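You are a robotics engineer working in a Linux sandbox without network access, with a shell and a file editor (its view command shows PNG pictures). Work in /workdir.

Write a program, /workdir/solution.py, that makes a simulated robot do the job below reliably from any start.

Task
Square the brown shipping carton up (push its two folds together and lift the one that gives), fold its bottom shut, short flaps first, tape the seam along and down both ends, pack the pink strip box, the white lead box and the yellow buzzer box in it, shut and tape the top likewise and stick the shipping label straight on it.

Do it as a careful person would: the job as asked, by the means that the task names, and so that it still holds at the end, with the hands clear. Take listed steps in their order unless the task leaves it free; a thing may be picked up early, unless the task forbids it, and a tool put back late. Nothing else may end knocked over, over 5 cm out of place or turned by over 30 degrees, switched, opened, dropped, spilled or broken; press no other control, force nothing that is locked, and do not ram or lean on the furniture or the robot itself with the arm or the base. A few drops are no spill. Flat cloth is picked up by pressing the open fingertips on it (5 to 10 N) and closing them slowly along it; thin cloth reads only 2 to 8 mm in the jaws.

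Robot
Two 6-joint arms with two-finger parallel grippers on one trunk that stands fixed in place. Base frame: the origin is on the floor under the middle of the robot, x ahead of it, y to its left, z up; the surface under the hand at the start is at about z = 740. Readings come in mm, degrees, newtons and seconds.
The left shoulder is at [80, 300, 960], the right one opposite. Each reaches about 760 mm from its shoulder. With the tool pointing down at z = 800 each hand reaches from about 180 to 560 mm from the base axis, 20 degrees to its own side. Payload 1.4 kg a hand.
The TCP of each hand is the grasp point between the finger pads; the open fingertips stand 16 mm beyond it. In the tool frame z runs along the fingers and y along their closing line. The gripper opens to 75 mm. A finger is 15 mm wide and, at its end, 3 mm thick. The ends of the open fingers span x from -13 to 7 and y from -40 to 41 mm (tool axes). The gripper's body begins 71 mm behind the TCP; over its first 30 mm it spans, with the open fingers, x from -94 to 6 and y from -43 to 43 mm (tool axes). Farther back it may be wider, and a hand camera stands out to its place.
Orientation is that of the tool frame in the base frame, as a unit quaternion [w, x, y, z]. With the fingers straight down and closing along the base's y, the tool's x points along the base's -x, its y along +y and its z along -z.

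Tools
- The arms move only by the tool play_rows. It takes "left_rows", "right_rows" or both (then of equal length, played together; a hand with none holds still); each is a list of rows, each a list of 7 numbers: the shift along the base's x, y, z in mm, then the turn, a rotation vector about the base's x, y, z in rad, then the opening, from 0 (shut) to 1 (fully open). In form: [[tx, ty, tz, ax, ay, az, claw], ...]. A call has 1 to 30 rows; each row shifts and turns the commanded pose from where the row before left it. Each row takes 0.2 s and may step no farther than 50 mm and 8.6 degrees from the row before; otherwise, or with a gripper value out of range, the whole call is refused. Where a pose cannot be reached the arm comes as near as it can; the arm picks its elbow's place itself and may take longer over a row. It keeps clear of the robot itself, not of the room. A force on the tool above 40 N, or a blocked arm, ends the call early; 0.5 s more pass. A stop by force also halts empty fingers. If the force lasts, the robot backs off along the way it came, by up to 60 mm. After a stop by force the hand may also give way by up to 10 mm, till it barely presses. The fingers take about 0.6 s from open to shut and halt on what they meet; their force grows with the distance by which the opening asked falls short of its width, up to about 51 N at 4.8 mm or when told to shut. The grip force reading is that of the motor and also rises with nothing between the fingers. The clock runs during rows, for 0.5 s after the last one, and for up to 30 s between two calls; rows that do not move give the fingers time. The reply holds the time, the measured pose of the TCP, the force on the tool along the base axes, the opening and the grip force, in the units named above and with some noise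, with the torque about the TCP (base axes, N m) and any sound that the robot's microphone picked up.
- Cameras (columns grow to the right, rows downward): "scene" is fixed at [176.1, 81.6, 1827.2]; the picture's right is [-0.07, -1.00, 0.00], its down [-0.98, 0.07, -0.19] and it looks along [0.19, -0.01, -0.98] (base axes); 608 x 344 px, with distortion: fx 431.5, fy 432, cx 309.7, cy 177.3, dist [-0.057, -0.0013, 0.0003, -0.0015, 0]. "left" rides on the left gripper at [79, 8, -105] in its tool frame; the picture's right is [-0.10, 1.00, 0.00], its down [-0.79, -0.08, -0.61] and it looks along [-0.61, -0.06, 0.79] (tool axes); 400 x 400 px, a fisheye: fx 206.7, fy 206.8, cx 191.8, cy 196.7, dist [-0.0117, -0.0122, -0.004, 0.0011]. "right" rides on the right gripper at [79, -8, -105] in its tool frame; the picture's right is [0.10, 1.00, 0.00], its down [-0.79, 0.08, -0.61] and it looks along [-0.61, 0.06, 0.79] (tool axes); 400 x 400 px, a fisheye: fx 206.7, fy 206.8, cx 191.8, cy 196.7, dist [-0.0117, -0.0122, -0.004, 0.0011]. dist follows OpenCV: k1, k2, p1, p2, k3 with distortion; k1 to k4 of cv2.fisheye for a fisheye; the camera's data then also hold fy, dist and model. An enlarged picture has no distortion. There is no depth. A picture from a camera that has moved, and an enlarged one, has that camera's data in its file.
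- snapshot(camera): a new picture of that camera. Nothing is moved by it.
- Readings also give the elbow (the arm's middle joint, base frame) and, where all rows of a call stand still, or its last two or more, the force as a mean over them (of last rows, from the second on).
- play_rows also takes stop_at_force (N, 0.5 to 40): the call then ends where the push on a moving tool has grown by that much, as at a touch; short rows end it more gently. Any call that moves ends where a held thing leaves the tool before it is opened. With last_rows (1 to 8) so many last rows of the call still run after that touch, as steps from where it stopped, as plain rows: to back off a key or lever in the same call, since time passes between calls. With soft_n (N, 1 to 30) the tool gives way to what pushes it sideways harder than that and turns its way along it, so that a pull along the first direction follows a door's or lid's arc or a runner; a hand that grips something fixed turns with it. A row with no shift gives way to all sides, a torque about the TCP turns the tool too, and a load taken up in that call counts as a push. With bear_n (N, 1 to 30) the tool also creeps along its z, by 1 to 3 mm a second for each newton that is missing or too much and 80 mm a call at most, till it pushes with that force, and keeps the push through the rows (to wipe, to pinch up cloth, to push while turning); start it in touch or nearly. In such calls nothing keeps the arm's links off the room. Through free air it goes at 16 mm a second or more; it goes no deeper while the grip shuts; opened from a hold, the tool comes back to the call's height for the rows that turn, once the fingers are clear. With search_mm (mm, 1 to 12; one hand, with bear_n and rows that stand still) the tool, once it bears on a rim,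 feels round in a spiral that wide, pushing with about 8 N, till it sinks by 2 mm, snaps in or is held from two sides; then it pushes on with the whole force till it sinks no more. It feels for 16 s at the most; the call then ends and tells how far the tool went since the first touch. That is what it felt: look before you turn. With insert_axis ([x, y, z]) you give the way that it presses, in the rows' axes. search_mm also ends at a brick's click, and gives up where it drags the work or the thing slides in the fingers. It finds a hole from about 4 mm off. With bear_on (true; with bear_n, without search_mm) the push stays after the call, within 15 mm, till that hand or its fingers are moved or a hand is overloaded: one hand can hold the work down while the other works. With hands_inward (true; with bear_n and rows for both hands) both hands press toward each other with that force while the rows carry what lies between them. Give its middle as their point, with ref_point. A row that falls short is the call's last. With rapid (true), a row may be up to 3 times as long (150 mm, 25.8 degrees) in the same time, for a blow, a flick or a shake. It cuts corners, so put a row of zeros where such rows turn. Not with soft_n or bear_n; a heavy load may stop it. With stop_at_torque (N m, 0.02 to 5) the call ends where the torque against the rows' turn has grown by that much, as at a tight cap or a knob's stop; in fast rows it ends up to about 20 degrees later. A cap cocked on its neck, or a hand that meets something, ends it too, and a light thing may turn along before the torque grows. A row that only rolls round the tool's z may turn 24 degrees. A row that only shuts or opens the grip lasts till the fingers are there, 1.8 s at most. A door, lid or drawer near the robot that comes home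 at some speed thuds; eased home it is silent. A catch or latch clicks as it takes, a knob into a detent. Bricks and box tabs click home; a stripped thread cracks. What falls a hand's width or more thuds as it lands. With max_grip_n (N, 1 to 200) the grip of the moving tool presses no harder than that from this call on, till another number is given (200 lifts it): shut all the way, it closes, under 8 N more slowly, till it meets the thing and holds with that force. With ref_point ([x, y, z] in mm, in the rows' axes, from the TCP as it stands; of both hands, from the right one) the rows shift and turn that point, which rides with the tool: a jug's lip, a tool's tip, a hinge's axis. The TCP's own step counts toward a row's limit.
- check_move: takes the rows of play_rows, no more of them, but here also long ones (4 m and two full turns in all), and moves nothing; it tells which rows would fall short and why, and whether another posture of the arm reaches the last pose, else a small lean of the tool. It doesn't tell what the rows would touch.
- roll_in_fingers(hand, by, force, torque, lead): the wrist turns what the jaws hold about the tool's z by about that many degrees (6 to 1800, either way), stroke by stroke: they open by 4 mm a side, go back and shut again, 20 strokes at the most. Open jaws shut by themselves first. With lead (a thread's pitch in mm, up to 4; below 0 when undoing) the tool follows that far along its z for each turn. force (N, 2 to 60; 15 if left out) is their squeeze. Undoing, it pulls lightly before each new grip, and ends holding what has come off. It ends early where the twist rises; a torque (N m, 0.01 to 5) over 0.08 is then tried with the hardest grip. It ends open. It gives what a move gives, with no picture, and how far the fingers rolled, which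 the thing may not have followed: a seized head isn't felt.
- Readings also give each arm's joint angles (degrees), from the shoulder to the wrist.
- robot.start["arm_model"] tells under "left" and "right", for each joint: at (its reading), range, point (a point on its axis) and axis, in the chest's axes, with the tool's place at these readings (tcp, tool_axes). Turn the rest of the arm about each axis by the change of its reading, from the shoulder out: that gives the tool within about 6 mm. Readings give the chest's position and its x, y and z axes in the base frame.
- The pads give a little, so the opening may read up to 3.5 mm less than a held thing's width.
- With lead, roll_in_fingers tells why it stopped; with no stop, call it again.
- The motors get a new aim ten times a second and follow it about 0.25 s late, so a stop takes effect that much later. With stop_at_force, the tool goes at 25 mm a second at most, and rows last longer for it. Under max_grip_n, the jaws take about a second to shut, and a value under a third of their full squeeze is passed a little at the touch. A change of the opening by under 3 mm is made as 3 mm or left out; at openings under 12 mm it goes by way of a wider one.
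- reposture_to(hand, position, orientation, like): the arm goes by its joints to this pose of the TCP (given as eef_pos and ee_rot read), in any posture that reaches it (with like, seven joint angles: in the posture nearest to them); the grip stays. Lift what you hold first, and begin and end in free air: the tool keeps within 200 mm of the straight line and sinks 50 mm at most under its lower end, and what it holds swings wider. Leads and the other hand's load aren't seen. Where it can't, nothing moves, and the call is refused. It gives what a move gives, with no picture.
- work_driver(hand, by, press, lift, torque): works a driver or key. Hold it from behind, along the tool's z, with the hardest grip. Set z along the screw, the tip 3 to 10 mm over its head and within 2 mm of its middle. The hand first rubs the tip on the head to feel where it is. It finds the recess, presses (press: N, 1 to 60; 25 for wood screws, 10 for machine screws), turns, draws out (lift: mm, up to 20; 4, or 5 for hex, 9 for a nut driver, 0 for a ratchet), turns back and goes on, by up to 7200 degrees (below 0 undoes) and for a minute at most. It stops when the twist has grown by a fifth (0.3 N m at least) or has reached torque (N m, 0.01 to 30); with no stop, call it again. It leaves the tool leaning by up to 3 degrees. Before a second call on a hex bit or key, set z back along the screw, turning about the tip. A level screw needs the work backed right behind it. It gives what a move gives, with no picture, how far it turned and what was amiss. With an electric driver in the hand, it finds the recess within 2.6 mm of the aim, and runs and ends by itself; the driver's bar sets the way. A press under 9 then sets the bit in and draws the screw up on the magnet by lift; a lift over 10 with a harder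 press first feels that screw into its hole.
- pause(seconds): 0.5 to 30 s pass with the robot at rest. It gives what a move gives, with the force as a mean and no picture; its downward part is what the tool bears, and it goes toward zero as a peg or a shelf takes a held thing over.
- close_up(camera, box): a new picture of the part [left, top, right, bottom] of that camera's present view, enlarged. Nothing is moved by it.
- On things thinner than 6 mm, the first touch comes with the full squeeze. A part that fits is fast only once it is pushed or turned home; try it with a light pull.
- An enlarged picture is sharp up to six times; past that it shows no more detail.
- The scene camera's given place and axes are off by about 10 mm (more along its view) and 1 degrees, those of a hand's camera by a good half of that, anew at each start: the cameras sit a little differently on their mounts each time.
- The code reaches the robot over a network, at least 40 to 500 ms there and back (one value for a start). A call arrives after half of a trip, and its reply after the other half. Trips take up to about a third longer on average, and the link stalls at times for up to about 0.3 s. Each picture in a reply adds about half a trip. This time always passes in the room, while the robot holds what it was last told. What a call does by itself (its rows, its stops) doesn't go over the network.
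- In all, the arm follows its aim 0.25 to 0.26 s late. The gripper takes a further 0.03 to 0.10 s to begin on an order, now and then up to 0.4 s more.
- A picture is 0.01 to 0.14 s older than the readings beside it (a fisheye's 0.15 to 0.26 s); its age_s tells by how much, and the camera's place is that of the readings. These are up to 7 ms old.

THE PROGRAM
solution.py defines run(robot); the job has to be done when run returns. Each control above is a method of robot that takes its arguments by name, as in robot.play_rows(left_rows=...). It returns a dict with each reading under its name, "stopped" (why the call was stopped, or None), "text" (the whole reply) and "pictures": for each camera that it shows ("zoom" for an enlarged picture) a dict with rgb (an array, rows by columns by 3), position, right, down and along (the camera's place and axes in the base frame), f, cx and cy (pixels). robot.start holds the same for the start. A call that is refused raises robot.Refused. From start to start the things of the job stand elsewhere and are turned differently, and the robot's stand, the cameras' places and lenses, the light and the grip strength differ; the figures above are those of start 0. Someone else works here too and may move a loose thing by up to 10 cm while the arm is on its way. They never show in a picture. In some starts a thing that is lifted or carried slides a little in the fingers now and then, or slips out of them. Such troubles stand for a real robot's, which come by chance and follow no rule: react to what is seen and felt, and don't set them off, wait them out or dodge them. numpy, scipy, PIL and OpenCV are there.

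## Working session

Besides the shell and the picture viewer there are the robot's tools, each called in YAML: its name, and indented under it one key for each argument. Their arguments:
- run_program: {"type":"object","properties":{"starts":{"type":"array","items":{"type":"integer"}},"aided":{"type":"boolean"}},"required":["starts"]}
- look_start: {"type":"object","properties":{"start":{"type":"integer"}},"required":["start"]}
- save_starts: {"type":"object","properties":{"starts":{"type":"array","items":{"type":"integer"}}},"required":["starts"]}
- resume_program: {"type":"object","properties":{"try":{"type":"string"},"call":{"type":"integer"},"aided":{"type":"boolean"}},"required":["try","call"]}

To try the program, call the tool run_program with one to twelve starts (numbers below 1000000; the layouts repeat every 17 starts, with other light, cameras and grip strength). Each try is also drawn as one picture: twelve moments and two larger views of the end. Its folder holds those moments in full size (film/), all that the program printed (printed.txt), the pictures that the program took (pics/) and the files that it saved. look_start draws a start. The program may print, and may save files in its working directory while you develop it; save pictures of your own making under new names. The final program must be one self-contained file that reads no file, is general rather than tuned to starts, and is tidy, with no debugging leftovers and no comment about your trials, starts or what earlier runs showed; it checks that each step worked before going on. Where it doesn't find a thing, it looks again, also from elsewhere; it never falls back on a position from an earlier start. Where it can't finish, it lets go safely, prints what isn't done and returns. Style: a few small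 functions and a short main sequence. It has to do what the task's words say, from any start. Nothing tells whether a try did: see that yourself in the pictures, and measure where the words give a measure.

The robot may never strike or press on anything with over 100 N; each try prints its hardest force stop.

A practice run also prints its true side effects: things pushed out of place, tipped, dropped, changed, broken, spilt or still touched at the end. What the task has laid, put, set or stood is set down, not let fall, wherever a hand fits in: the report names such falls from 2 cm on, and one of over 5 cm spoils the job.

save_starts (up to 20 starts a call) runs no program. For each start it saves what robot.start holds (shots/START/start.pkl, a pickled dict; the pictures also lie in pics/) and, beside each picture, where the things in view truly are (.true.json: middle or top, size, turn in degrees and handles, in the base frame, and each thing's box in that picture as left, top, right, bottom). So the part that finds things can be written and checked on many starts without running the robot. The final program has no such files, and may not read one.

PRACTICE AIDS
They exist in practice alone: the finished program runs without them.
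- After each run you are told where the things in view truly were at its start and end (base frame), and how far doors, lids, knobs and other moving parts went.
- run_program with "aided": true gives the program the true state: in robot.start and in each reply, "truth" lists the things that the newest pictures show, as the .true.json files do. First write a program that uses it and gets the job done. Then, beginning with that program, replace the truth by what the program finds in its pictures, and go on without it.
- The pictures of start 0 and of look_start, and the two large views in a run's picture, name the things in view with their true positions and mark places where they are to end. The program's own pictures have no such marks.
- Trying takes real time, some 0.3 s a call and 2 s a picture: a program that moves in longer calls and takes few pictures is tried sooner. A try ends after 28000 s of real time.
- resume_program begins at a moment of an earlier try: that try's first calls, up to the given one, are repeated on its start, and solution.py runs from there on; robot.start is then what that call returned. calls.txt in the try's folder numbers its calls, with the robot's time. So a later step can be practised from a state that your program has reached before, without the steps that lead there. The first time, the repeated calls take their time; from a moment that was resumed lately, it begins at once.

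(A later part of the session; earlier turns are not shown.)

```bash
cd /workdir && cat fin/job.py
```

```text
from world import *

LYING = pose((0, 0, 0), turn(X, 90))
BOTTOM_UP, UPRIGHT = TABLE + 178, TABLE + 103
BOX_PLACES = {'white': ((-49, 30), 29, 10), 'yellow': ((57, 30), -22, -18), 'pink': ((0, -31), 0, -2)}
GUN_BALLS = vec((-135, -17, 0, 22), (-95, -17, 0, 22), (-50, -17, 0, 25), (36, 8, 0, 58), (100, -30, 0, 30), (138, -48, 0, 28))
TAPE_RUN = {'up': [(126, -52, 25), (126, -34, 25), (126, -16, 25)],
            'over': [(132, -4, 25), (132, 22, 24), (112, 26, 23), (96, 24, 22), (94, 20, 22)],
            'first half': [(92, 14, 22), (65, 14, 21), (35, 14, 20), (5, 14, 18)],
            'second half': [(-25, 14, 6), (-60, 14, -10), (-92, 14, -25)],
            'edge': [(-104, 14, -30)],
            'round': [(-120, 22, -38), (-138, 16, -48), (-138, -16, -55), (-134, -22, -55)],
            'down': [(-126, -22, -55), (-126, -40, -55), (-126, -56, -55)],
            'cut': [(-132, -58, -28)],
            'away': [(-160, -72, -25)]}
TIPPING = [(0, 882), (15, 898), (30, 903), (45, 898), (60, 880), (72, 855), (80, 835), (82, 819)]


def carry(arm, grip=None, spheres=(), weight=0.0, middle=NONE, point=None):
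    """Tell an arm what it holds with this grip, or that it is empty."""
    back = np.eye(4) if grip is None else inv(grip)
    arm.held = [(*apply(back, sphere[:3]), sphere[3]) for sphere in spheres]
    arm.weight, arm.weight_at, arm.point = weight, apply(back, middle), TIP if point is None else apply(back, point)


def box_balls(name):
    return [(x * (BOXES[name][0] / 2 - 25), 0, 0, 30) for x in (-1, 0, 1)]


def grip_ease(rig, name, B, grip):
    return ease(rig, 'left', [shifted(B @ grip, z * Z) for z in (0, 55)], solid(rig, name), 75)


def packing_grip(rig, name, B):
    """The grip on a box at B with which it goes into the carton, and how easily the hand takes it."""
    grips = [pose(R=turn(Z, a)) @ box_grip(BOXES[name], *BOX_PLACES[name][1:]) for a in (0, 180)]
    return max(((grip, grip_ease(rig, name, B, grip)) for grip in grips), key=lambda g: g[1])


def pick_box(rig, name, grip):
    """Lift a box with the left hand; tells whether the hand has it."""
    left = rig.arms['left']
    B = reach_thing(rig, 'left', name, lambda B: shifted(B @ grip, 60 * Z), 1)
    for height in (27, 0):
        rig.move({'left': shifted(B @ grip, height * Z)}, speed=60)
        rig.settle('left')
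    if arrived(rig, 'left'):
        rig.grip({'left': 0}, max_grip_n=25)
    status(rig, 'grip', ['left'])  #D
    if abs(left.width - BOXES[name][1] + 1) < 4:
        carry(left, grip, box_balls(name), 1.5)
        del rig.blocks[name]
        lift(rig, 'left', by=52 * Z)
        if abs(left.width - BOXES[name][1] + 1) < 4:
            return True
    carry(left)
    rig.grip({'left': 1}, max_grip_n=200)
    lift(rig, 'left', by=60 * Z)
    locate(rig, name)
    return False


def release_box(rig, name):
    left = rig.arms['left']
    carry(left)
    rig.move({'left': shifted(left.at(), 1 * Z)})
    rig.grip({'left': (BOXES[name][1] + 13) / 75}, max_grip_n=200)


def out_of_the_way(rig, name, B):
    corners = apply(B, CUBE * BOXES[name] / 2)
    return corners[:, 1].min() > 280 or corners[:, 0].min() > 570 and corners[:, 1].min() > 100


def parking(rig, name):
    """A grip on a box and a free place on the left, out of the carton's way, from which the box can be packed."""
    size, B = BOXES[name], rig.things[name]
    others = [rig.blocks[other] for other in BOXES if other != name and other in rig.blocks]

    def grip_for(flip, off, tilt, side):
        grip = box_grip(size, off, tilt)
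        return pose(R=turn(Z, flip)) @ about(grip[:3, 3], X, side) @ grip

    def spot_worth(spot):
        P = pose((*spot[:2], B[2, 3]), turn(Z, spot[2]))
        rim = apply(P, block(size))
        if not out_of_the_way(rig, name, P) or rim[:, 0].min() < rig.edge + 10 or clearance(np.c_[rim, np.full(len(rim), 22)], others) < 0:
            return -99
        return min(packing_grip(rig, name, P)[1], ease(rig, 'left', [shifted(P @ grip, z * Z) for z in (0, 55)], solid(rig, name), 75))
    grips = itertools.product((0, 180), (0, -20, 20), range(-60, 41, 10), (0, -12, 12))
    way, value = choose(grips, lambda g: 0.04 * abs(g[1]) + 0.06 * abs(g[2]) + 0.3 * abs(g[3]), lambda g: grip_ease(rig, name, B, grip_for(*g)))
    grip = grip_for(*way)
    spots = itertools.product(range(240, 641, 20), range(310, 511, 15), range(0, 360, 20))
    spot, room = choose(spots, lambda s: 0.01 * np.hypot(s[0] - B[0, 3], s[1] - 400) + 0.5 * abs(np.sin(np.radians(s[2]))), spot_worth)
    log('parking', name, way, '%.0f' % value, spot, '%.0f' % room)  #D
    return (grip, pose((*spot[:2], B[2, 3]), turn(Z, spot[2]))) if min(value, room) > 0 else None


def clear_site(rig):
    """Move the boxes that are in the carton's way, or that cannot be packed from where they are."""
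    for _ in range(7):
        awkward = [name for name in BOXES for B in [rig.things[name]] if not out_of_the_way(rig, name, B) or packing_grip(rig, name, B)[1] < 3]
        if not awkward:
            return
        plans = ((name, parking(rig, name)) for name in sorted(awkward, key=lambda name: -rig.things[name][1, 3]))
        name, (grip, P) = next(((name, plan) for name, plan in plans if plan), (None, (None, None)))
        check(name, 'no free place for the boxes')
        if pick_box(rig, name, grip):
            rig.travel('left', shifted(P @ grip, 52 * Z), speed=120)
            rig.move({'left': shifted(P @ grip, 12 * Z)}, speed=70)
            rig.settle('left')
            rig.move({'left': shifted(P @ grip, -4 * Z)}, speed=30)
            release_box(rig, name)
            lift(rig, 'left', by=60 * Z)
            remember(rig, name, P)
            locate(rig, name)
    raise Failed('the boxes could not be moved aside')


def lying_carton(middle, walls=2):
    """The carton whose flat outline has this middle, with its walls at an angle."""
    flat = Carton(pose((*middle[:2, 3], TABLE + 6.6), middle[:3, :3]) @ pose((-2, -50.5, 0), turn(X, 90)), walls=2)
    return flat.changed(walls=walls)


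def under(carton):
    """The frame on the table under the middle of a lying carton's lower wall."""
    return carton.S @ pose(-carton.slant() - (0, 2, 50.5), turn(X, -90))


def lip_hover(S):
    return lip_tool(S, 8, -28) @ pose((16, 0, -12))


def squaring_poses(S):
    carton = Carton(S, walls=2)
    folds, square = fold_tools(under(carton), 0, (10, 14)), carton.changed(walls=87).S
    return {'left': [folds['left'], lip_hover(square), lip_tool(square, 22)], 'right': [folds['right']]}


def draw_flat(rig):
    """Press on the flat carton with both hands and draw it to where it can be squared up."""
    S, will_do = site(rig, lying_carton(seam_frame(400, -35, TABLE, 5)), squaring_poses, (0, 7, -7, 14))
    goal = pose((*apply(S, (2, 0, -50.5))[:2], TABLE + 5), S[:3, :3] @ turn(X, -90))
    for _ in range(7):
        T = rig.things['flat']
        if will_do(lying_carton(T).S):
            return
        far, angle = gap(T, goal)
        step = blend(T, goal, min(1, 45 / max(angle, 1)))
        across = turn(Z, azimuth_of(step[:3, :3] @ T[0, :3]) / -2) @ Y
        spots = {hand: apply(inv(T), T[:3, 3] + SIDE[hand] * 95 * across) + 6 * Z for hand in SIDE}

        def presses(F, up=0):
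            return {hand: natural(hand, p, np.interp(np.linalg.norm(p - arm_base(hand)), (480, 600), (5, 24))) for hand in SIDE for p in [apply(F, spots[hand] + up * Z)]}
        for hand, P in presses(T, 55).items():
            rig.travel(hand, P, 0)
        if gap(T, locate(rig, 'flat'))[0] > 20:
            continue
        rig.move(presses(T, 10))
        rig.settle(*SIDE)
        rig.move(presses(T), push=dict.fromkeys(SIDE, -6 * Z), speed=30)
        for s in np.r_[np.linspace(0.15, 1, 3 + int(far / 50)), 1]:
            goals = presses(pose(blend(T, step, s)[:3, 3], blend(T, step, s * s)[:3, :3]))
            ahead = {hand: (apply(P, TIP) - apply(rig.arms[hand].at(), TIP)) * (1, 1, 0) for hand, P in goals.items()}
            pushes = {hand: 3.5 * way / max(8, np.linalg.norm(way)) - 6 * Z for hand, way in ahead.items()}
            rig.firm({hand: [P] for hand, P in goals.items()}, pushes, dict.fromkeys(SIDE, Z), speed=60)
        status(rig, 'drawn')  #D
        rig.relax(*SIDE)
        rig.move({hand: arm.at() for hand, arm in rig.arms.items()}, push=dict.fromkeys(SIDE, NONE))
        lift(rig, *SIDE, by=55 * Z)
        remember(rig, 'flat', step)
        locate(rig, 'flat')
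    raise Failed('the flat carton could not be drawn into place')


def span(rig):
    return np.linalg.norm(np.subtract(*(apply(arm.at(), TIP) for arm in rig.arms.values())))


def push_folds(rig, effort):
    """Stand a left finger behind one fold, push the other against it and lift that one as it gives."""
    start = rig.carton.angles['walls'] * (rig.carton.angles['walls'] > 6)
    reach(rig, lambda S: fold_tools(under(rig.carton), start, (12, 14), 50), {'left': 0, 'right': 0.16}, 'walls')
    F, u = under(rig.carton), rig.carton.S[:3, 0]

    def push_to(angle, force):
        rig.move(fold_tools(F, angle), push={'left': force * u - 5 * Z, 'right': -force * turn(F[:3, 1], -0.33 * angle) @ u}, speed=40)
    rig.move(fold_tools(F, start, (7, 11), 14), speed=70)
    rig.settle(*SIDE)
    rig.move(fold_tools(F, start, (6, 10)), push={'left': -4 * Z, 'right': -1.5 * Z * (start == 0)}, speed=30)
    F = shifted(F, u * (apply(inv(F) @ rig.arms['left'].at(), TIP)[0] + 115))
    rig.move(fold_tools(F, start, (0, -4)), push={'left': 3 * u - 5 * Z, 'right': -4 * u - Z}, speed=25)
    status(rig, 'touch')  #D
    flat = span(rig)
    for angle, force in ((1, effort), (7, effort), (12, effort - 2), (18, 13), (25, 10), (45, 7), (70, 5), (86, 4)):
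        if angle > start:
            push_to(angle, force)
            log('    span', angle, '%.0f' % (flat - span(rig)))  #D
        if angle == 45 and start == 0 and flat - span(rig) < 12:
            push_to(20, 3)
            push_to(4, 1)
            break
    status(rig, 'squared')  #D
    rig.move({'left': rig.arms['left'].aim, 'right': shifted(rig.arms['right'].aim, -3 * Z)}, push={'left': -2 * Z, 'right': -0.5 * u - 5 * Z})
    rig.move({'left': shifted(rig.arms['left'].aim, -45 * u)}, push={'left': -Z}, speed=50)
    status(rig, 'left off')  #D
    lift(rig, 'left', by=-15 * u + 70 * Z)
    see_carton(rig, 'walls', walls=86 if angle > 45 else 2)


def square_up(rig):
    """Square the lying carton; the right hand ends holding its walls upright."""
    note_carton(rig, lying_carton(rig.things.pop('flat')))
    del rig.blocks['flat']
    for effort in (20, 24, 27, 27):
        push_folds(rig, effort)
        if rig.carton.angles['walls'] > 70:
            return
        lift(rig, 'right', by=30 * rig.carton.S[:3, 0] + 50 * Z)
        see_carton(rig, 'walls')
    raise Failed('the carton did not square up')


def stand_up(rig, goal, leaving={}):
    """Take the lying carton by its upper flap and hang it over the goal, while the other hand may leave it."""
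    left = rig.arms['left']
    reach(rig, lambda S: {'left': lip_hover(far_wall_frame(rig))}, 0.8, *(['walls'] if leaving else []))
    check(rig.carton.angles['walls'] > 60, 'the carton has fallen flat again')
    S = far_wall_frame(rig)
    pivot = apply(S, (0, -79, -103 if rig.carton.angles['other'] else -178))

    def tilted(angle, off):
        edge = apply(S, (0, 77, 77))
        return shifted(lip_tool(S, off), apply(about(pivot, S[:3, 0], -angle), edge) - edge)
    rig.move({'left': [shifted(lip_tool(S, 10, 0), -12 * S[:3, 0]), lip_tool(S, 22)]}, speed=50)
    rig.settle('left')
    rig.move({'left': tilted(1, 11)}, {'left': 26 / 75}, speed=60)
    rig.move({'left': [tilted(8, 6), tilted(16, 2), tilted(24, 0)], **leaving}, {'left': 0}, dict.fromkeys(leaving, NONE), speed=160)
    status(rig, 'lip', ['left'])  #D
    check(1.5 < left.width < 6, 'the flap was not caught')
    if leaving:
        rig.move({'right': shifted(rig.arms['right'].aim, 90 * S[:3, 0] + 40 * S[:3, 2] - 20 * Z), 'left': shifted(left.aim, 25 * Z)})
    first, last = left.aim, shifted(hang_tool(goal), 6 * Z)
    rig.move({'left': [shifted(blend(first, last, s), 46 * np.sin(np.pi * s) * Z) for s in np.linspace(0, 1, 7)[1:]]})
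    rig.settle('left')
    rig.move({'left': shifted(last, -6 * Z)}, push={'left': -1.5 * Z}, speed=30)


def far_wall_frame(rig):
    """The opening as it will be when the walls are square and the far wall has stayed in place."""
    return rig.carton.S @ pose(rig.carton.slant() - 77 * Y)


def by_far_wall(S, **angles):
    """The carton whose far wall stands as that of a square carton at S does."""
    return Carton(S @ pose(77 * Y - Carton(S, **angles).slant()), **angles)


def long_flap_poses(S):
    return {'left': [flap_tool(S, 0, 70, 155), flap_tool(S, 69), flap_tool(S, 66, 62, 150)],
            'right': [bridge_tool(S, (-52, -44, 2)), near_tool(S, -14, 58)]}


def stand_bottom_up(rig):
    """Stand the squared carton on its top flaps, and bend its corners past square so that they stay open."""
    left, right = rig.arms['left'], rig.arms['right']
    goal = site(rig, Carton(seam_frame(385, -40, BOTTOM_UP)), lambda S: {'left': [hang_tool(S), flap_tool(S, 69)], 'right': [end_tool(S, 'right', (58, 77, 42), 44)]})[0]
    u = rig.carton.S[:3, 0]
    stand_up(rig, goal, {'right': [shifted(right.aim, 30 * u + 40 * Z), shifted(right.aim, 70 * u + 50 * Z)]})
    note_carton(rig, by_far_wall(goal, walls=40))
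    see_carton(rig, 'walls')
    S = far_wall_frame(rig)
    rig.travel('right', end_tool(S, 'right', (114, 77, 94), 44), 0.75)
    rig.settle('right')
    rig.move({'right': end_tool(S, 'right', (58, 77, 42), 44)}, speed=60)
    rig.settle('right')
    rig.grip({'right': 0})
    status(rig, 'handover')  #D
    check(1.5 < right.width < 6, 'the carton was not handed over')
    rig.grip({'left': 40 / 75})
    rig.move({'left': [shifted(left.aim, S[:3, :3] @ by) for by in ((-35, 0, 40), (-80, -15, 55), (-130, -40, 55))], 'right': right.aim}, push={'left': NONE, 'right': -2 * Z})
    see_carton(rig, 'walls')
    S, walls = far_wall_frame(rig), rig.carton.angles['walls']
    rig.travel('left', wall_tool(S, walls, 60, 40), 1)
    rig.move({'left': wall_tool(S, walls, 35)})
    rig.settle('left')
    rig.move({'left': [wall_tool(S, angle) for angle in np.linspace(walls, 122, 12)]}, push={'left': 3 * S[:3, 0]}, speed=60)
    rig.move({'left': end_tool(S, 'left', (185, -28, 10), 48)}, push={'left': NONE}, speed=70)
    note_carton(rig, by_far_wall(S, walls=69))
    see_carton(rig, 'walls')


def fold_short_flaps(rig, *hands):
    """Each hand pushes the short flap at its end in and down into the opening."""
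    for _ in range(3):
        S = far_wall_frame(rig)
        for hand in hands:
            rig.travel(hand, shifted(end_tool(S, hand, SHORT_FOLD[0][:3], *SHORT_FOLD[0][3:]), 12 * Z), 0)
        see_carton(rig, 'walls', *hands)
        S = far_wall_frame(rig)
        way = {hand: [end_tool(S, hand, s[:3], *s[3:]) for s in SHORT_FOLD] for hand in hands}
< truncated lines 303-357 >
...': bridge_tool(S, (-52, -44, 2))}, push={'right': -4 * Z}, speed=40)
    rig.move({'left': [flap_tool(S, angle) for angle in (14, 27, 40)]}, push={'left': NONE}, spin=14)
    rig.move({'right': [bridge_tool(S, (-40, -44, 40)), bridge_tool(S, (20, -44, 100))]}, push={'right': NONE})
    rig.move({'left': [flap_tool(S, angle) for angle in (52, 62, 69)]}, spin=14)
    note_carton(rig, rig.carton.changed(far=68, left=89, right=89))
    S = reach(rig, lambda S: {'right': shifted(near_tool(S, -14, 58), 40 * Z)}, 1, 'far', 'near')
    rig.move({'right': near_tool(S, -14, 58)})
    rig.settle('right')
    for angle in (-3, 5, 13, 21, 28, 34, 38, 40, 40, 40):
        rig.firm({'right': [near_tool(S, angle, 56 - angle / 8)], 'left': [left.aim]}, speed=40)
        tip = apply(inv(S) @ right.at(), TIP) + 39 * Y
        if np.degrees(np.arctan2(tip[1] + 5, tip[2])) > 27:
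            break
    right.trim *= 0.3
    rig.firm({'right': [near_tool(S, angle, 52) for angle in (48, 58, 66)]}, speed=40)
    S = see_carton(rig, 'far', 'near', near=60)
    check(rig.carton.angles['near'] > 40, 'the near long flap did not fold')
    rig.relax(*SIDE)
    rig.move({'right': end_tool(S, 'right', (-10, 0, 14), 34), 'left': left.aim}, push={'right': -4 * Z}, speed=30)
    rig.grip({'left': 16 / 75})
    rig.move({'left': [flap_tool(S, 68, 58, 112), flap_tool(S, 66, 62, 150)]}, speed=40)
    rig.move({'right': end_tool(S, 'right', (-10, 0, 3), 34)}, {'right': 40 / 75}, {'right': -14 * Z}, speed=30)
    see_carton(rig, 'far', 'near', near=90, far=90)  #D
    rig.move({'right': [end_tool(S, 'right', p, 34) for p in ((0, 0, 40), (40, 0, 85))]}, push={'right': NONE})
    see_carton(rig, 'far', 'near', near=46, far=46)
    check(min(rig.carton.angles['near'], rig.carton.angles['far']) > 30, 'the long flaps did not fold')


def slide_carton(rig, goal, will_do):
    """Take the standing carton between the open jaws by two opposite edges and slide it to the goal."""
    def corners(S, out=0, up=0):
        return {hand: shifted(corner_tool(S, hand, out), up * Z) for hand in SIDE}

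    def squeeze(S):
        return {hand: SIDE[hand] * 6 * S[:3, :3] @ unit((114, -79, 0)) for hand in SIDE}
    for _ in range(4):
        if will_do(rig.carton.S):
            return
        S = reach(rig, lambda S: corners(S, 42, 15), 0.75)
        rig.move(corners(S, 16))
        rig.settle(*SIDE)
        rig.move(corners(S), push=squeeze(S), speed=30)
        way = [blend(S, goal, s) for s in np.linspace(0, 1, 7)[1:]]
        rig.move({hand: [corners(G)[hand] for G in way] for hand in SIDE}, push={hand: [squeeze(G)[hand] for G in way] for hand in SIDE}, speed=60)
        rig.settle(*SIDE, within=3, tries=2)
        status(rig, 'slid')  #D
        rig.move({hand: [corners(goal, 16)[hand], corners(goal, 42, 15)[hand]] for hand in SIDE}, push=dict.fromkeys(SIDE, NONE), speed=60)
        see_carton(rig, expected=goal)
    check((gap(rig.carton.S, goal) < vec(35, 10)).all(), 'the carton could not be slid into place')


def pick_gun(rig, grip):
    right = rig.arms['right']
    for _ in range(3):
        G = reach_thing(rig, 'right', 'gun', lambda G: shifted(G @ grip, 80 * Z), 0.75)
        for height in (32, 0):
            rig.move({'right': shifted(G @ grip, height * Z)}, speed=70)
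            rig.settle('right')
        if arrived(rig, 'right'):
            rig.grip({'right': 0})
            carry(right, grip, GUN_BALLS, 4.7, (20, -5, 0), ROLLER)
        lift(rig, 'right', by=30 * Z)
        status(rig, 'gun', ['right'])  #D
        if 12 < right.width < 35:
            del rig.blocks['gun']
            return G
        carry(right)
        rig.grip({'right': 0.75})
        lift(rig, 'right')
    raise Failed('the tape gun could not be picked up')


def put_gun(rig, G, grip):
    right = rig.arms['right']
    rig.move({'right': shifted(G @ grip, 18 * Z)}, speed=80)
    rig.settle('right')
    rig.move({'right': shifted(G @ grip, -3 * Z)}, speed=30)
    carry(right)
    rig.move({'right': G @ grip})
    rig.grip({'right': 0.75})
    lift(rig, 'right', by=80 * Z)
    remember(rig, 'gun', G)


def turning_grip(rig, G):
    """The grip by which the gun is moved from or to its own place G."""
    grips = {tilt: tool((-58, -17, -6), slanted(0, tilt), x=-X, point=NONE) for tilt in range(25, 51, 5)}
    return grips[choose(grips, lambda tilt: 0.1 * tilt, lambda tilt: min(rig.arms['right'].margin(shifted(G @ grips[tilt], z * Z)) for z in (0, 80)))[0]]


def shift_gun(rig, goal, grip):
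    """Set the gun, which lies on its side, down elsewhere; returns where it lay."""
    G = pick_gun(rig, grip)
    rig.move({'right': [shifted(blend(G, goal, s) @ grip, 30 * Z) for s in (0.25, 0.5, 0.75, 1)]})
    put_gun(rig, goal, grip)
    return G


def gun_stand(rig):
    """A place near the gun's own from which the hand can take it the way that taping needs."""
    home, blocks = rig.things['gun'], solid(rig, 'gun', 'carton')
    turning = turning_grip(rig, home)

    def bulk(G):
        return np.c_[apply(G, GUN_BALLS[:, :3]), GUN_BALLS[:, 3]]

    def worth(change):
        G = slid(home, change)
        parts = bulk(G)
        fits = min(-315 - (parts[:, 1] + parts[:, 3]).max(), parts[3, 0] - rig.edge - 70, parts[2, 0] - rig.edge, parts[:, 1].min() - rig.wall + 1270) + 10
        fits = min(fits, clearance(parts, blocks[1:]) - 5, *(clearance(bulk(blend(home, G, s)), blocks[1:]) - min(5, clearance(bulk(home), blocks[1:])) + 10 for s in (0.2, 0.4, 0.7)))
        return fits if fits < 0 else min(fits, *(ease(rig, 'right', [shifted(G @ grip, z * Z) for z in (0, 80)], blocks, 56) for grip in (turning, GRIP_TO_TAPE)))
    change, value = choose(itertools.product(range(-220, 81, 20), range(-140, 161, 20), range(0, 91, 10)), lambda c: 0.02 * np.linalg.norm(c), worth)
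    log('gun stand', change, '%.0f' % value)  #D
    return slid(home, change)


def taping_poses(S):
    run = [TAPE_RUN[part][-1] for part in ('second half', 'round', 'down', 'away')] + [(140, -52, 25)]
    return {'right': [gun_at(S, *step) @ GRIP_TO_TAPE for step in run], 'left': [end_tool(S, 'left', (80, 0, 3), 34), side_tool(S, (10, 100, 25))]}


def run_gun(rig, S, part, pressing=NONE, speed=35):
    """Run the roller along a part of the seam, pressing with a force given in the carton's axes."""
    force = S[:3, :3] @ pressing
    bearing = {'right': unit(force)} if force.any() else None
    rig.firm({'right': [gun_at(S, *step) @ rig.gun_grip for step in TAPE_RUN[part]]}, {'right': force}, bearing, speed=speed, spin=14 if part == 'cut' else 25)
    gunlog(rig, S, part)  #D


def tape_seam(rig):
    """Hold the long flaps down and tape up one end, along the seam and down the other end."""
    left, right = rig.arms['left'], rig.arms['right']
    usual = Carton(seam_frame(390, -70, rig.carton.S[2, 3], 45), **rig.carton.angles)
    slide_carton(rig, *site(rig, usual, taping_poses, (0, -10, -20), (60, -50, 70)))
    go_to_posture(rig, 'left')
    if rig.gun_home is None:
        rig.gun_home = shift_gun(rig, gun_stand(rig), turning_grip(rig, rig.things['gun']))
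    stand, rig.gun_grip = pick_gun(rig, GRIP_TO_TAPE), GRIP_TO_TAPE
    lift(rig, 'right', by=90 * Z)
    S = reach(rig, lambda S: {'left': end_tool(S, 'left', (80, 0, 68), 34)}, 1, 'near', 'far')
    rig.move({'left': end_tool(S, 'left', (80, 0, 20), 34)}, push={'left': -6 * Z}, speed=40)
    rig.move({'left': end_tool(S, 'left', (80, 0, 3), 34)}, {'left': 40 / 75}, {'left': -14 * Z}, speed=30)
    note_carton(rig, rig.carton.changed(near=90, far=90))
    rig.travel('right', gun_at(S, 160, -30, 25) @ rig.gun_grip)
    rig.settle('right')
    S = see_carton(rig, 'near', 'far')
    check(min(rig.carton.angles['near'], rig.carton.angles['far']) > 75, 'the long flaps are not held shut')
    gunlog(rig, S, 'ready')  #D
    rig.move({'right': gun_at(S, 140, -52, 25) @ rig.gun_grip})
    rig.settle('right')
    run_gun(rig, S, 'up', -5 * X, 25)
    run_gun(rig, S, 'over')
    run_gun(rig, S, 'first half', -5 * Z)
    rig.move({'left': [shifted(left.aim, 25 * Z), shifted(left.aim, 35 * Z + 70 * S[:3, 1]), side_tool(S, (-50, 135, 25))]}, {'left': 0}, {'left': NONE})
    run_gun(rig, S, 'second half', -5 * Z)
    rig.move({'left': [side_tool(S, (10, 100, 25)), side_tool(S, (40, 50, 25))]})
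    rig.move({'left': side_tool(S, (40, 50, 0))}, push={'left': -12 * Z}, speed=40)
    run_gun(rig, S, 'edge', -5 * Z)
    run_gun(rig, S, 'round')
    run_gun(rig, S, 'down', 5 * X, 25)
    run_gun(rig, S, 'cut', 3 * X)
    rig.relax('right')
    run_gun(rig, S, 'away', speed=30)
    rig.relax('right')
    rig.move({'left': [side_tool(S, (40, 55, 30)), side_tool(S, (-30, 130, 30))]}, push={'left': NONE})
    go_to_posture(rig, 'left')
    lift(rig, 'right', by=150 * Z)
    rig.travel('right', shifted(stand @ rig.gun_grip, 70 * Z))
    put_gun(rig, stand, rig.gun_grip)
    see_carton(rig, 'near', 'far')
    check(min(rig.carton.angles['near'], rig.carton.angles['far']) > 75, 'the tape does not hold the seam')


def tipping_poses(S):
    frames = [pose((*S[:2, 3], z), S[:3, :3] @ turn(X, -angle)) for angle, z in TIPPING[::2] + TIPPING[-1:]]
    return {hand: [clamp_tool(K, hand, 15) for K in frames] for hand in SIDE}


def packing_tool(S, name, height=0):
    """The hand with a box at this height over its place in the carton; higher up it keeps off the flaps."""
    (u, w), off, tilt = BOX_PLACES[name]
    inward = np.interp(height, (48, 85, 130), (0, 10, 20)) * np.sign(w)
    T = S @ pose((u, w - inward, BOXES[name][2] / 2 - 95 + height), turn(Z, 180)) @ box_grip(BOXES[name], off, tilt)
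    return about(T[:3, 3], S[:3, 1], np.interp(height, (85, 130, 180), (tilt, min(tilt, 0), min(tilt, -6))) - tilt) @ T


def packing_poses(S):
    folding = {hand: [end_tool(S, hand, SHORT_FOLD[0][:3], *SHORT_FOLD[0][3:])] for hand in SIDE}
    return {**folding, 'left': folding['left'] + [packing_tool(S, name, 180) for name in BOXES]}


def turn_over(rig):
    """Tip the carton on its side between both hands, then stand it up by a top flap."""
    goal, will_do = site(rig, Carton(seam_frame(415, 0, BOTTOM_UP), **rig.carton.angles), tipping_poses)
    slide_carton(rig, goal, will_do)
    clear_site(rig)

    def clamps(K, out=0):
        return {hand: clamp_tool(K, hand, out) for hand in SIDE}
    K = reach(rig, lambda S: clamps(shifted(S, -51.5 * Z), 30), 0.73) @ pose(-51.5 * Z)
    rig.move(clamps(K, 12))
    rig.settle(*SIDE)
    rig.move(clamps(K), push={hand: SIDE[hand] * 10 * K[:3, 0] for hand in SIDE}, speed=30)
    way = [pose((*G[:2, 3], z), G[:3, :3] @ turn(X, -angle)) for angle, z in TIPPING for G in [blend(K, goal, angle / 82)]]
    rig.move({hand: [clamps(G)[hand] for G in way] for hand in SIDE}, speed=60)
    status(rig, 'tipped')  #D
    rig.move({hand: [clamps(way[-1], 12)[hand], shifted(clamps(way[-1], 25)[hand], 20 * Z)] for hand in SIDE}, push=dict.fromkeys(SIDE, NONE), speed=60)
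    rig.carton = Carton(pose((*goal[:2, 3], TABLE + 79), goal[:3, :3] @ turn(X, -90)) @ pose(50.5 * Z), **rig.carton.angles).turned_over()
    see_carton(rig)
    lift(rig, *SIDE, by=70 * Z)
    go_to_posture(rig, 'right')
    place = site(rig, Carton(seam_frame(385, 45, UPRIGHT), other=90), packing_poses)[0]
    stand_up(rig, place)
    rig.move({'left': rig.arms['left'].aim}, {'left': 0.7}, {'left': NONE}, rest=2)
    lift(rig, 'left', by=-55 * rig.arms['left'].aim[:3, 2])
    see_carton(rig, *FLAPS, expected=place)


def pack(rig):
    """Set the three boxes down side by side in the carton."""
    for name in BOX_PLACES:
        for _ in range(4):
            grip, value = packing_grip(rig, name, rig.things[name])
            if pick_box(rig, name, grip):
                break
        else:
            raise Failed('the %s box could not be picked up' % name)
        S = reach(rig, lambda S: {'left': packing_tool(S, name, 180)}, None)
        for height in (130, 85, 48, 20):
            rig.move({'left': packing_tool(S, name, height)}, speed=70)
            rig.settle('left', tries=2)
        rig.move({'left': packing_tool(S, name, -3)}, speed=40)
        status(rig, 'in', ['left'])  #D
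        release_box(rig, name)
        rig.move({'left': [packing_tool(S, name, height) for height in (35, 85, 130, 175)]})
        del rig.things[name]
        see_carton(rig)
        boxlog(rig)  #D


def label_tool(S, grip, back, height):
    return S @ pose((-back, -38, height + 2), turn(Z, 180)) @ grip


def stick_label(rig):
    """Pull the label off the feeder, lay it on the top along the seam and press it on."""
    right, F = rig.arms['right'], rig.things['label']
    ways = itertools.product(range(-40, 41, 10), (30, 22, 38, 46))
    way, value = choose(ways, lambda w: 0.1 * abs(w[0]) + 0.2 * abs(w[1] - 30), lambda w: ease(rig, 'right', [F @ label_grip(*w, deep) for deep in (-30, 14)], solid(rig, 'label'), 40))
    log('label grip', way, value)  #D
    grip = label_grip(way[0], way[1] + 2)
    usual = Carton(seam_frame(400, 20, UPRIGHT, 0), **rig.carton.angles)
    slide_carton(rig, *site(rig, usual, lambda S: {'right': [label_tool(S, grip, 23, 110), label_tool(S, grip, 0, 6), label_tool(S, grip, -50, 22)]}, range(-30, 31, 10)))
    go_to_posture(rig, 'left')
    F = reach_thing(rig, 'right', 'label', lambda F: F @ label_grip(*way, -30), 40 / 75)
    rig.move({'right': F @ label_grip(*way)}, speed=40)
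    rig.settle('right')
    rig.grip({'right': 0})
    rig.move({'right': [shifted(right.aim, -25 * F[:3, 0] + 20 * Z), shifted(right.aim, -40 * F[:3, 0] + 120 * Z)]}, speed=50)
    labellog(rig, 'up')  #D
    right.held = [(-3, 0, 40, 42), (-3, 0, 90, 42)]
    S = reach(rig, lambda S: {'right': label_tool(S, grip, 23, 112)}, None)
    labellog(rig, 'over')  #D
    for back, height in ((23, 85), (15, 60), (5, 35), (0, 15), (0, 6)):
        rig.move({'right': label_tool(S, grip, back, height)}, speed=40)
        rig.settle('right')

    def dab(along, height):
        return aimed(apply(S, (along, -38, height + 2)), -60, 25)
    rig.travel('left', dab(-40, 40), 0)
    rig.move({'left': dab(-40, 0)}, push={'left': -8 * Z}, speed=40)
    rig.move({'right': label_tool(S, grip, 0, 11)}, {'right': 14 / 75})
    rig.move({'right': shifted(label_tool(S, grip, 0, 22), -47 * unit(right.aim[:3, 2] * (1, 1, 0)))}, speed=30)
    right.held = ()
    lift(rig, 'right', by=70 * S[:3, 0] + 50 * Z)
    for along in (0, 40):
        lift(rig, 'left', by=14 * Z)
        rig.move({'left': dab(along, 14)})
        rig.move({'left': dab(along, 0)}, push={'left': -8 * Z}, speed=40)
    lift(rig, 'left')
    labellog(rig, 'end')  #D


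def put_gun_back(rig):
    shift_gun(rig, rig.gun_home, turning_grip(rig, rig.gun_home))


def withdraw(rig):
    for hand in SIDE:
        go_to_posture(rig, hand)


STEPS = [survey, clear_site, draw_flat, square_up, stand_bottom_up, fold_bottom_short_flaps, fold_long_flaps, tape_seam, turn_over, pack,
         fold_top_short_flaps, fold_long_flaps, tape_seam, put_gun_back, stick_label, withdraw]
```

```bash
cd /workdir && sed -n 296,362p fin/job.py; cat fin/hands.py fin/carton.py
```

```text
    for _ in range(3):
        S = far_wall_frame(rig)
        for hand in hands:
            rig.travel(hand, shifted(end_tool(S, hand, SHORT_FOLD[0][:3], *SHORT_FOLD[0][3:]), 12 * Z), 0)
        see_carton(rig, 'walls', *hands)
        S = far_wall_frame(rig)
        way = {hand: [end_tool(S, hand, s[:3], *s[3:]) for s in SHORT_FOLD] for hand in hands}
        push = {hand: [S[:3, :3] @ turn(Y, SIDE[hand] * a) @ (SIDE[hand] * f, 0, 0) for f, a in ((4, 0), (5, 10), (4, 35), (3, 65), (3, 90), (3, 105))] for hand in hands}
        rig.move({hand: way[hand][0] for hand in hands})
        rig.settle(*hands)
        rig.move({hand: way[hand][1:4] for hand in hands}, push={hand: push[hand][:3] for hand in hands}, speed=22)
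        rig.move({hand: way[hand][4:] for hand in hands}, push={hand: push[hand][3:] for hand in hands}, speed=30)
        status(rig, 'short', hands)  #D
        rig.move({hand: [end_tool(S, hand, p, 42) for p in ((75, 0, 25), (150, 10, 70))] for hand in hands}, push=dict.fromkeys(hands, NONE), speed=70)
        rig.carton = Carton(S, **{**rig.carton.angles, 'walls': 90, **dict.fromkeys(hands, 62)})
        see_carton(rig, 'walls', *hands)
        if min(rig.carton.angles[hand] for hand in hands) > 42:
            return
    raise Failed('a short flap did not fold')


def take_far_flap(rig):
    left = rig.arms['left']
    for _ in range(3):
        S = reach(rig, lambda S: {'left': flap_tool(S, rig.carton.angles['far'], 66, 140)}, 0.75, 'far')
        rig.move({'left': flap_tool(S, rig.carton.angles['far'])}, speed=60)
        rig.settle('left')
        rig.grip({'left': 0})
        status(rig, 'far flap', ['left'])  #D
        if 1.5 < left.width < 6:
            return
        rig.move({'left': flap_tool(S, rig.carton.angles['far'], 66, 140)}, {'left': 0.75})
    raise Failed('the long flap was not caught')


def fold_bottom_short_flaps(rig):
    fold_short_flaps(rig, 'left')
    take_far_flap(rig)
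    S = rig.carton.S
    rig.grip({'right': 0.8})
    rig.move({'right': [end_tool(S, 'right', p, 44) for p in ((85, 77, 70), (125, 68, 85), (160, 45, 80))]}, push={'right': NONE})
    fold_short_flaps(rig, 'right')


def fold_top_short_flaps(rig):
    fold_short_flaps(rig, *SIDE)
    take_far_flap(rig)


def fold_long_flaps(rig):
    """With the far flap in the left hand: fold it over the short flaps, push the near one after it and crease both."""
    left, right, S = rig.arms['left'], rig.arms['right'], rig.carton.S
    goal, will_do = site(rig, Carton(seam_frame(405, -55, S[2, 3]), **rig.carton.angles), long_flap_poses, (0, -5, -10))
    if not will_do(S):
        held = inv(S) @ left.aim
        rig.firm({'left': [blend(S, goal, s) @ held for s in (0.3, 0.6, 1, 1)]}, speed=60)
        rig.relax('left')
        see_carton(rig, expected=goal)
    S = reach(rig, lambda S: {'right': bridge_tool(S, (20, -34, 100))}, 0)
    rig.move({'right': bridge_tool(S, (-50, -44, 55)), 'left': flap_tool(S)})
    rig.settle('right')
    rig.move({'right': bridge_tool(S, (-52, -44, 2))}, push={'right': -4 * Z}, speed=40)
    rig.move({'left': [flap_tool(S, angle) for angle in (14, 27, 40)]}, push={'left': NONE}, spin=14)
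    rig.move({'right': [bridge_tool(S, (-40, -44, 40)), bridge_tool(S, (20, -44, 100))]}, push={'right': NONE})
    rig.move({'left': [flap_tool(S, angle) for angle in (52, 62, 69)]}, spin=14)
    note_carton(rig, rig.carton.changed(far=68, left=89, right=89))
    S = reach(rig, lambda S: {'right': shifted(near_tool(S, -14, 58), 40 * Z)}, 1, 'far', 'near')
from rig import *

ROLLER = vec(141.5, -50.5, 0)
SHORT_FOLD = [(150, 40, 52, 26, 15), (105, 40, 52, 26, 15), (85, 40, 50, 26, 15), (70, 38, 44, 28, 15), (60, 22, 24, 32, 8), (56, 8, -3, 38, 3), (60, 0, -27, 42, 0)]


def tool(p, z, x=None, y=None, point=TIP):
    """Tool pose with the fingertips at p and the fingers along z."""
    R = axes(z, x=x, y=y)
    return pose(np.asarray(p, float) - R @ point, R)


def slanted(azimuth, tilt):
    """The direction that leans from straight down toward an azimuth."""
    return turn(Z, azimuth) @ turn(Y, -tilt) @ -Z


def aimed(p, azimuth, tilt, roll=0):
    fingers = slanted(azimuth, tilt)
    return tool(p, fingers, x=turn(fingers, roll) @ -Z)


def azimuth_of(v):
    return np.degrees(np.arctan2(v[1], v[0]))


def natural(hand, p, tilt):
    """The hand leaning away from its shoulder."""
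    return aimed(p, azimuth_of(p - arm_base(hand)), tilt)


def seam_frame(x, y, z, swivel=0):
    """Frame of a carton's opening: x along the seam to the right, y away from the robot."""
    return pose((x, y, z), turn(Z, swivel - 90))


def end_tool(S, hand, p, slope, lean=0):
    """A hand that reaches in from its own end of the opening S, jaws across the seam; p's x counts toward that end."""
    end = -SIDE[hand]
    R = turn(X, lean) @ axes(slanted(0, -end * slope), x=vec(end, 0, -1))
    return S @ pose(vec(*p) * (end, 1, 1) - R @ TIP, R)


def fold_tools(F, angle, out=(0, 0), up=0):
    """Both hands on the two folds of the lying carton, whose walls stand at this angle; F lies under its lower wall."""
    astride = np.interp(angle, (45, 86), (0, 1))
    fold = vec(111 + out[1] - 7 * astride, -25, 7 + up + 5 * astride) + turn(Y, -angle) @ (150, 0, 0)
    right = tool(fold, slanted(0, -30 - angle / 8), x=-Y, point=TIP + (0, 9, 0))
    return {'left': F @ tool((-115 - out[0], -25, 2 + up), slanted(0, 35), x=-Y), 'right': F @ about(fold, right[:3, 1], -10) @ right}


def lip_tool(S, off, deep=22):
    """The left hand's jaws round the upper flap of a lying carton, coming from above and from the left."""
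    along, across = turn(X, -28) @ -Z, turn(X, -28) @ Y
    return S @ pose((-20, 77, 77) + along * deep + across * off, axes(along * np.cos(0.66) + X * np.sin(0.66), x=-X))


def hang_tool(S):
    """The left hand that holds the standing carton by its far flap."""
    return S @ pose((-20, 77, 55), axes(slanted(0, 38), x=-X))


def wall_tool(S, angle, off=10, z=-20):
    """The left hand's far finger outside the left wall, which stands at this angle."""
    p = vec(-110, 75, z) + turn(Z, angle) @ (-100, off, 0)
    return end_tool(S, 'left', (-p[0], p[1] - 38, z), 48)


def flap_tool(S, angle=0, height=54, out=88):
    """The left hand's fingers astride the far flap, which is folded by this angle."""
    return about(apply(S, (0, 77, 0)), S[:3, 0], angle) @ end_tool(S, 'left', (out, 77, height), 69)


def bridge_tool(S, p):
    """The right hand lying over both short flaps."""
    return S @ tool(p, slanted(194, 47), x=turn(Z, 14) @ (-1, 0, 1))


def near_tool(S, angle, height):
    """The open right hand's near fingertip on the near flap, which is folded by this angle."""
    return end_tool(S, 'right', vec(-25, -39, 0) + turn(X, -angle) @ (0, -5, height), 34)


def corner_tool(S, hand, out=0):
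    """Open jaws round an upright edge of the carton: the far left one or the near right one."""
    end, swivel = -SIDE[hand], azimuth_of(S[:3, 1])
    outward = unit((end, -end, 0))
    azimuth, twist = (45 - 0.75 * swivel, 12 - 0.5 * swivel) if hand == 'left' else (20 - 0.6 * swivel, -8)
    return S @ tool(vec(end * 114, -end * 79, -26) + outward * (out - 21), slanted(azimuth_of(-outward) + azimuth, 48), y=-turn(Z, twist + 90) @ outward)


def clamp_tool(K, hand, out=0):
    """Open fingertips on an end wall of the carton whose middle is K."""
    end = -SIDE[hand]
    R = turn(X, -33) @ axes((-end * np.cos(0.244), np.sin(0.244), 0), x=Y)
    return K @ pose(vec(end * (114 + out), -25, 8) - R @ TIP, R)


def gun_at(S, along, height, lean):
    """Pose of the tape gun whose roller is at this place over the seam and which runs to the left."""
    R = turn(Y, lean) @ np.column_stack([-Z, X, -Y])
    return S @ pose((along, 0, height) - R @ ROLLER, R)


def side_tool(S, p):
    """The left hand reaching onto the carton from its far side."""
    return aimed(apply(S, p), azimuth_of(S[:3, 1]) - 150, 55, -60)


def box_grip(size, off, tilt, deep=17):
    return tool((-off, 0, size[2] / 2 - deep), slanted(0, tilt), x=X)


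def label_grip(azimuth, pitch, deep=14):
    return tool((deep - 57, 0, 0), slanted(azimuth, 90 - pitch), y=Z)


GRIP_TO_TAPE = tool((-42, -17, -5), slanted(0, 15), x=X, point=np.zeros(3))
from things import *

FLAPS = ('near', 'far', 'left', 'right')


class Carton:
    """The carton as seen from the opening S that is being worked on: the angle of its walls, of each flap, and of the flaps at the other end."""

    def __init__(self, S, **angles):
        self.S, self.angles = S, {'walls': 90.0, 'other': 0.0, **dict.fromkeys(FLAPS, 0.0), **angles}

    def slant(self):
        """From the middle of the opening to the middle of the far wall."""
        return turn(Z, self.angles['walls']) @ (75, 0, 0) + 2 * Y

    def changed(self, x=0, y=0, yaw=0, **angles):
        """The carton slid on the table and with other angles; the near wall stays in place as the walls turn."""
        new = Carton(self.S, **{**self.angles, **angles})
        new.S = slid(self.S, (x, y, yaw)) @ pose(new.slant() - self.slant())
        return new

    def panels(self):
        """Walls and flaps, each as its middle and two half edges."""
        across = turn(Z, self.angles['walls']) @ X
        outward = np.cross(across, Z)
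        sides = [(-self.slant(), 110 * X, -Y, 0), (self.slant(), 110 * X, Y, 0), (-110 * X - 2 * outward, 73 * across, -outward, 4), (110 * X + 2 * outward, 73 * across, outward, 4)]
        panels = []
        for name, (middle, half, out, sunk) in zip(FLAPS, sides):
            panels.append((middle - 50.5 * Z, half * 1.02, (50.5 - sunk) * Z))
            for angle, end in ((self.angles[name], 1), (self.angles['other'], -1)):
                flap = 38.5 * (np.cos(np.radians(angle)) * end * Z - np.sin(np.radians(angle)) * out)
                panels.append((middle + (end * (50.5 - sunk) - 50.5) * Z + flap, half, flap))
        panels = np.array(panels) @ self.S[:3, :3].T
        panels[:, 0] += self.S[:3, 3]
        return panels

    def corners(self):
        panels = self.panels()
        return panels[:, :1] + vec((1, 1), (1, -1), (-1, -1), (-1, 1)) @ panels[:, 1:]

    def block(self):
        points = apply(inv(self.S), self.corners().reshape(-1, 3))
        return self.S @ pose((points.max(0) + points.min(0)) / 2), np.ptp(points, axis=0) / 2 + 2

    def turned_over(self):
        """The same carton, shut at this end, as seen from its other opening."""
        return Carton(self.S @ pose((0, 0, -101), turn(X, 180)), walls=180 - self.angles['walls'], other=90.0)
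```

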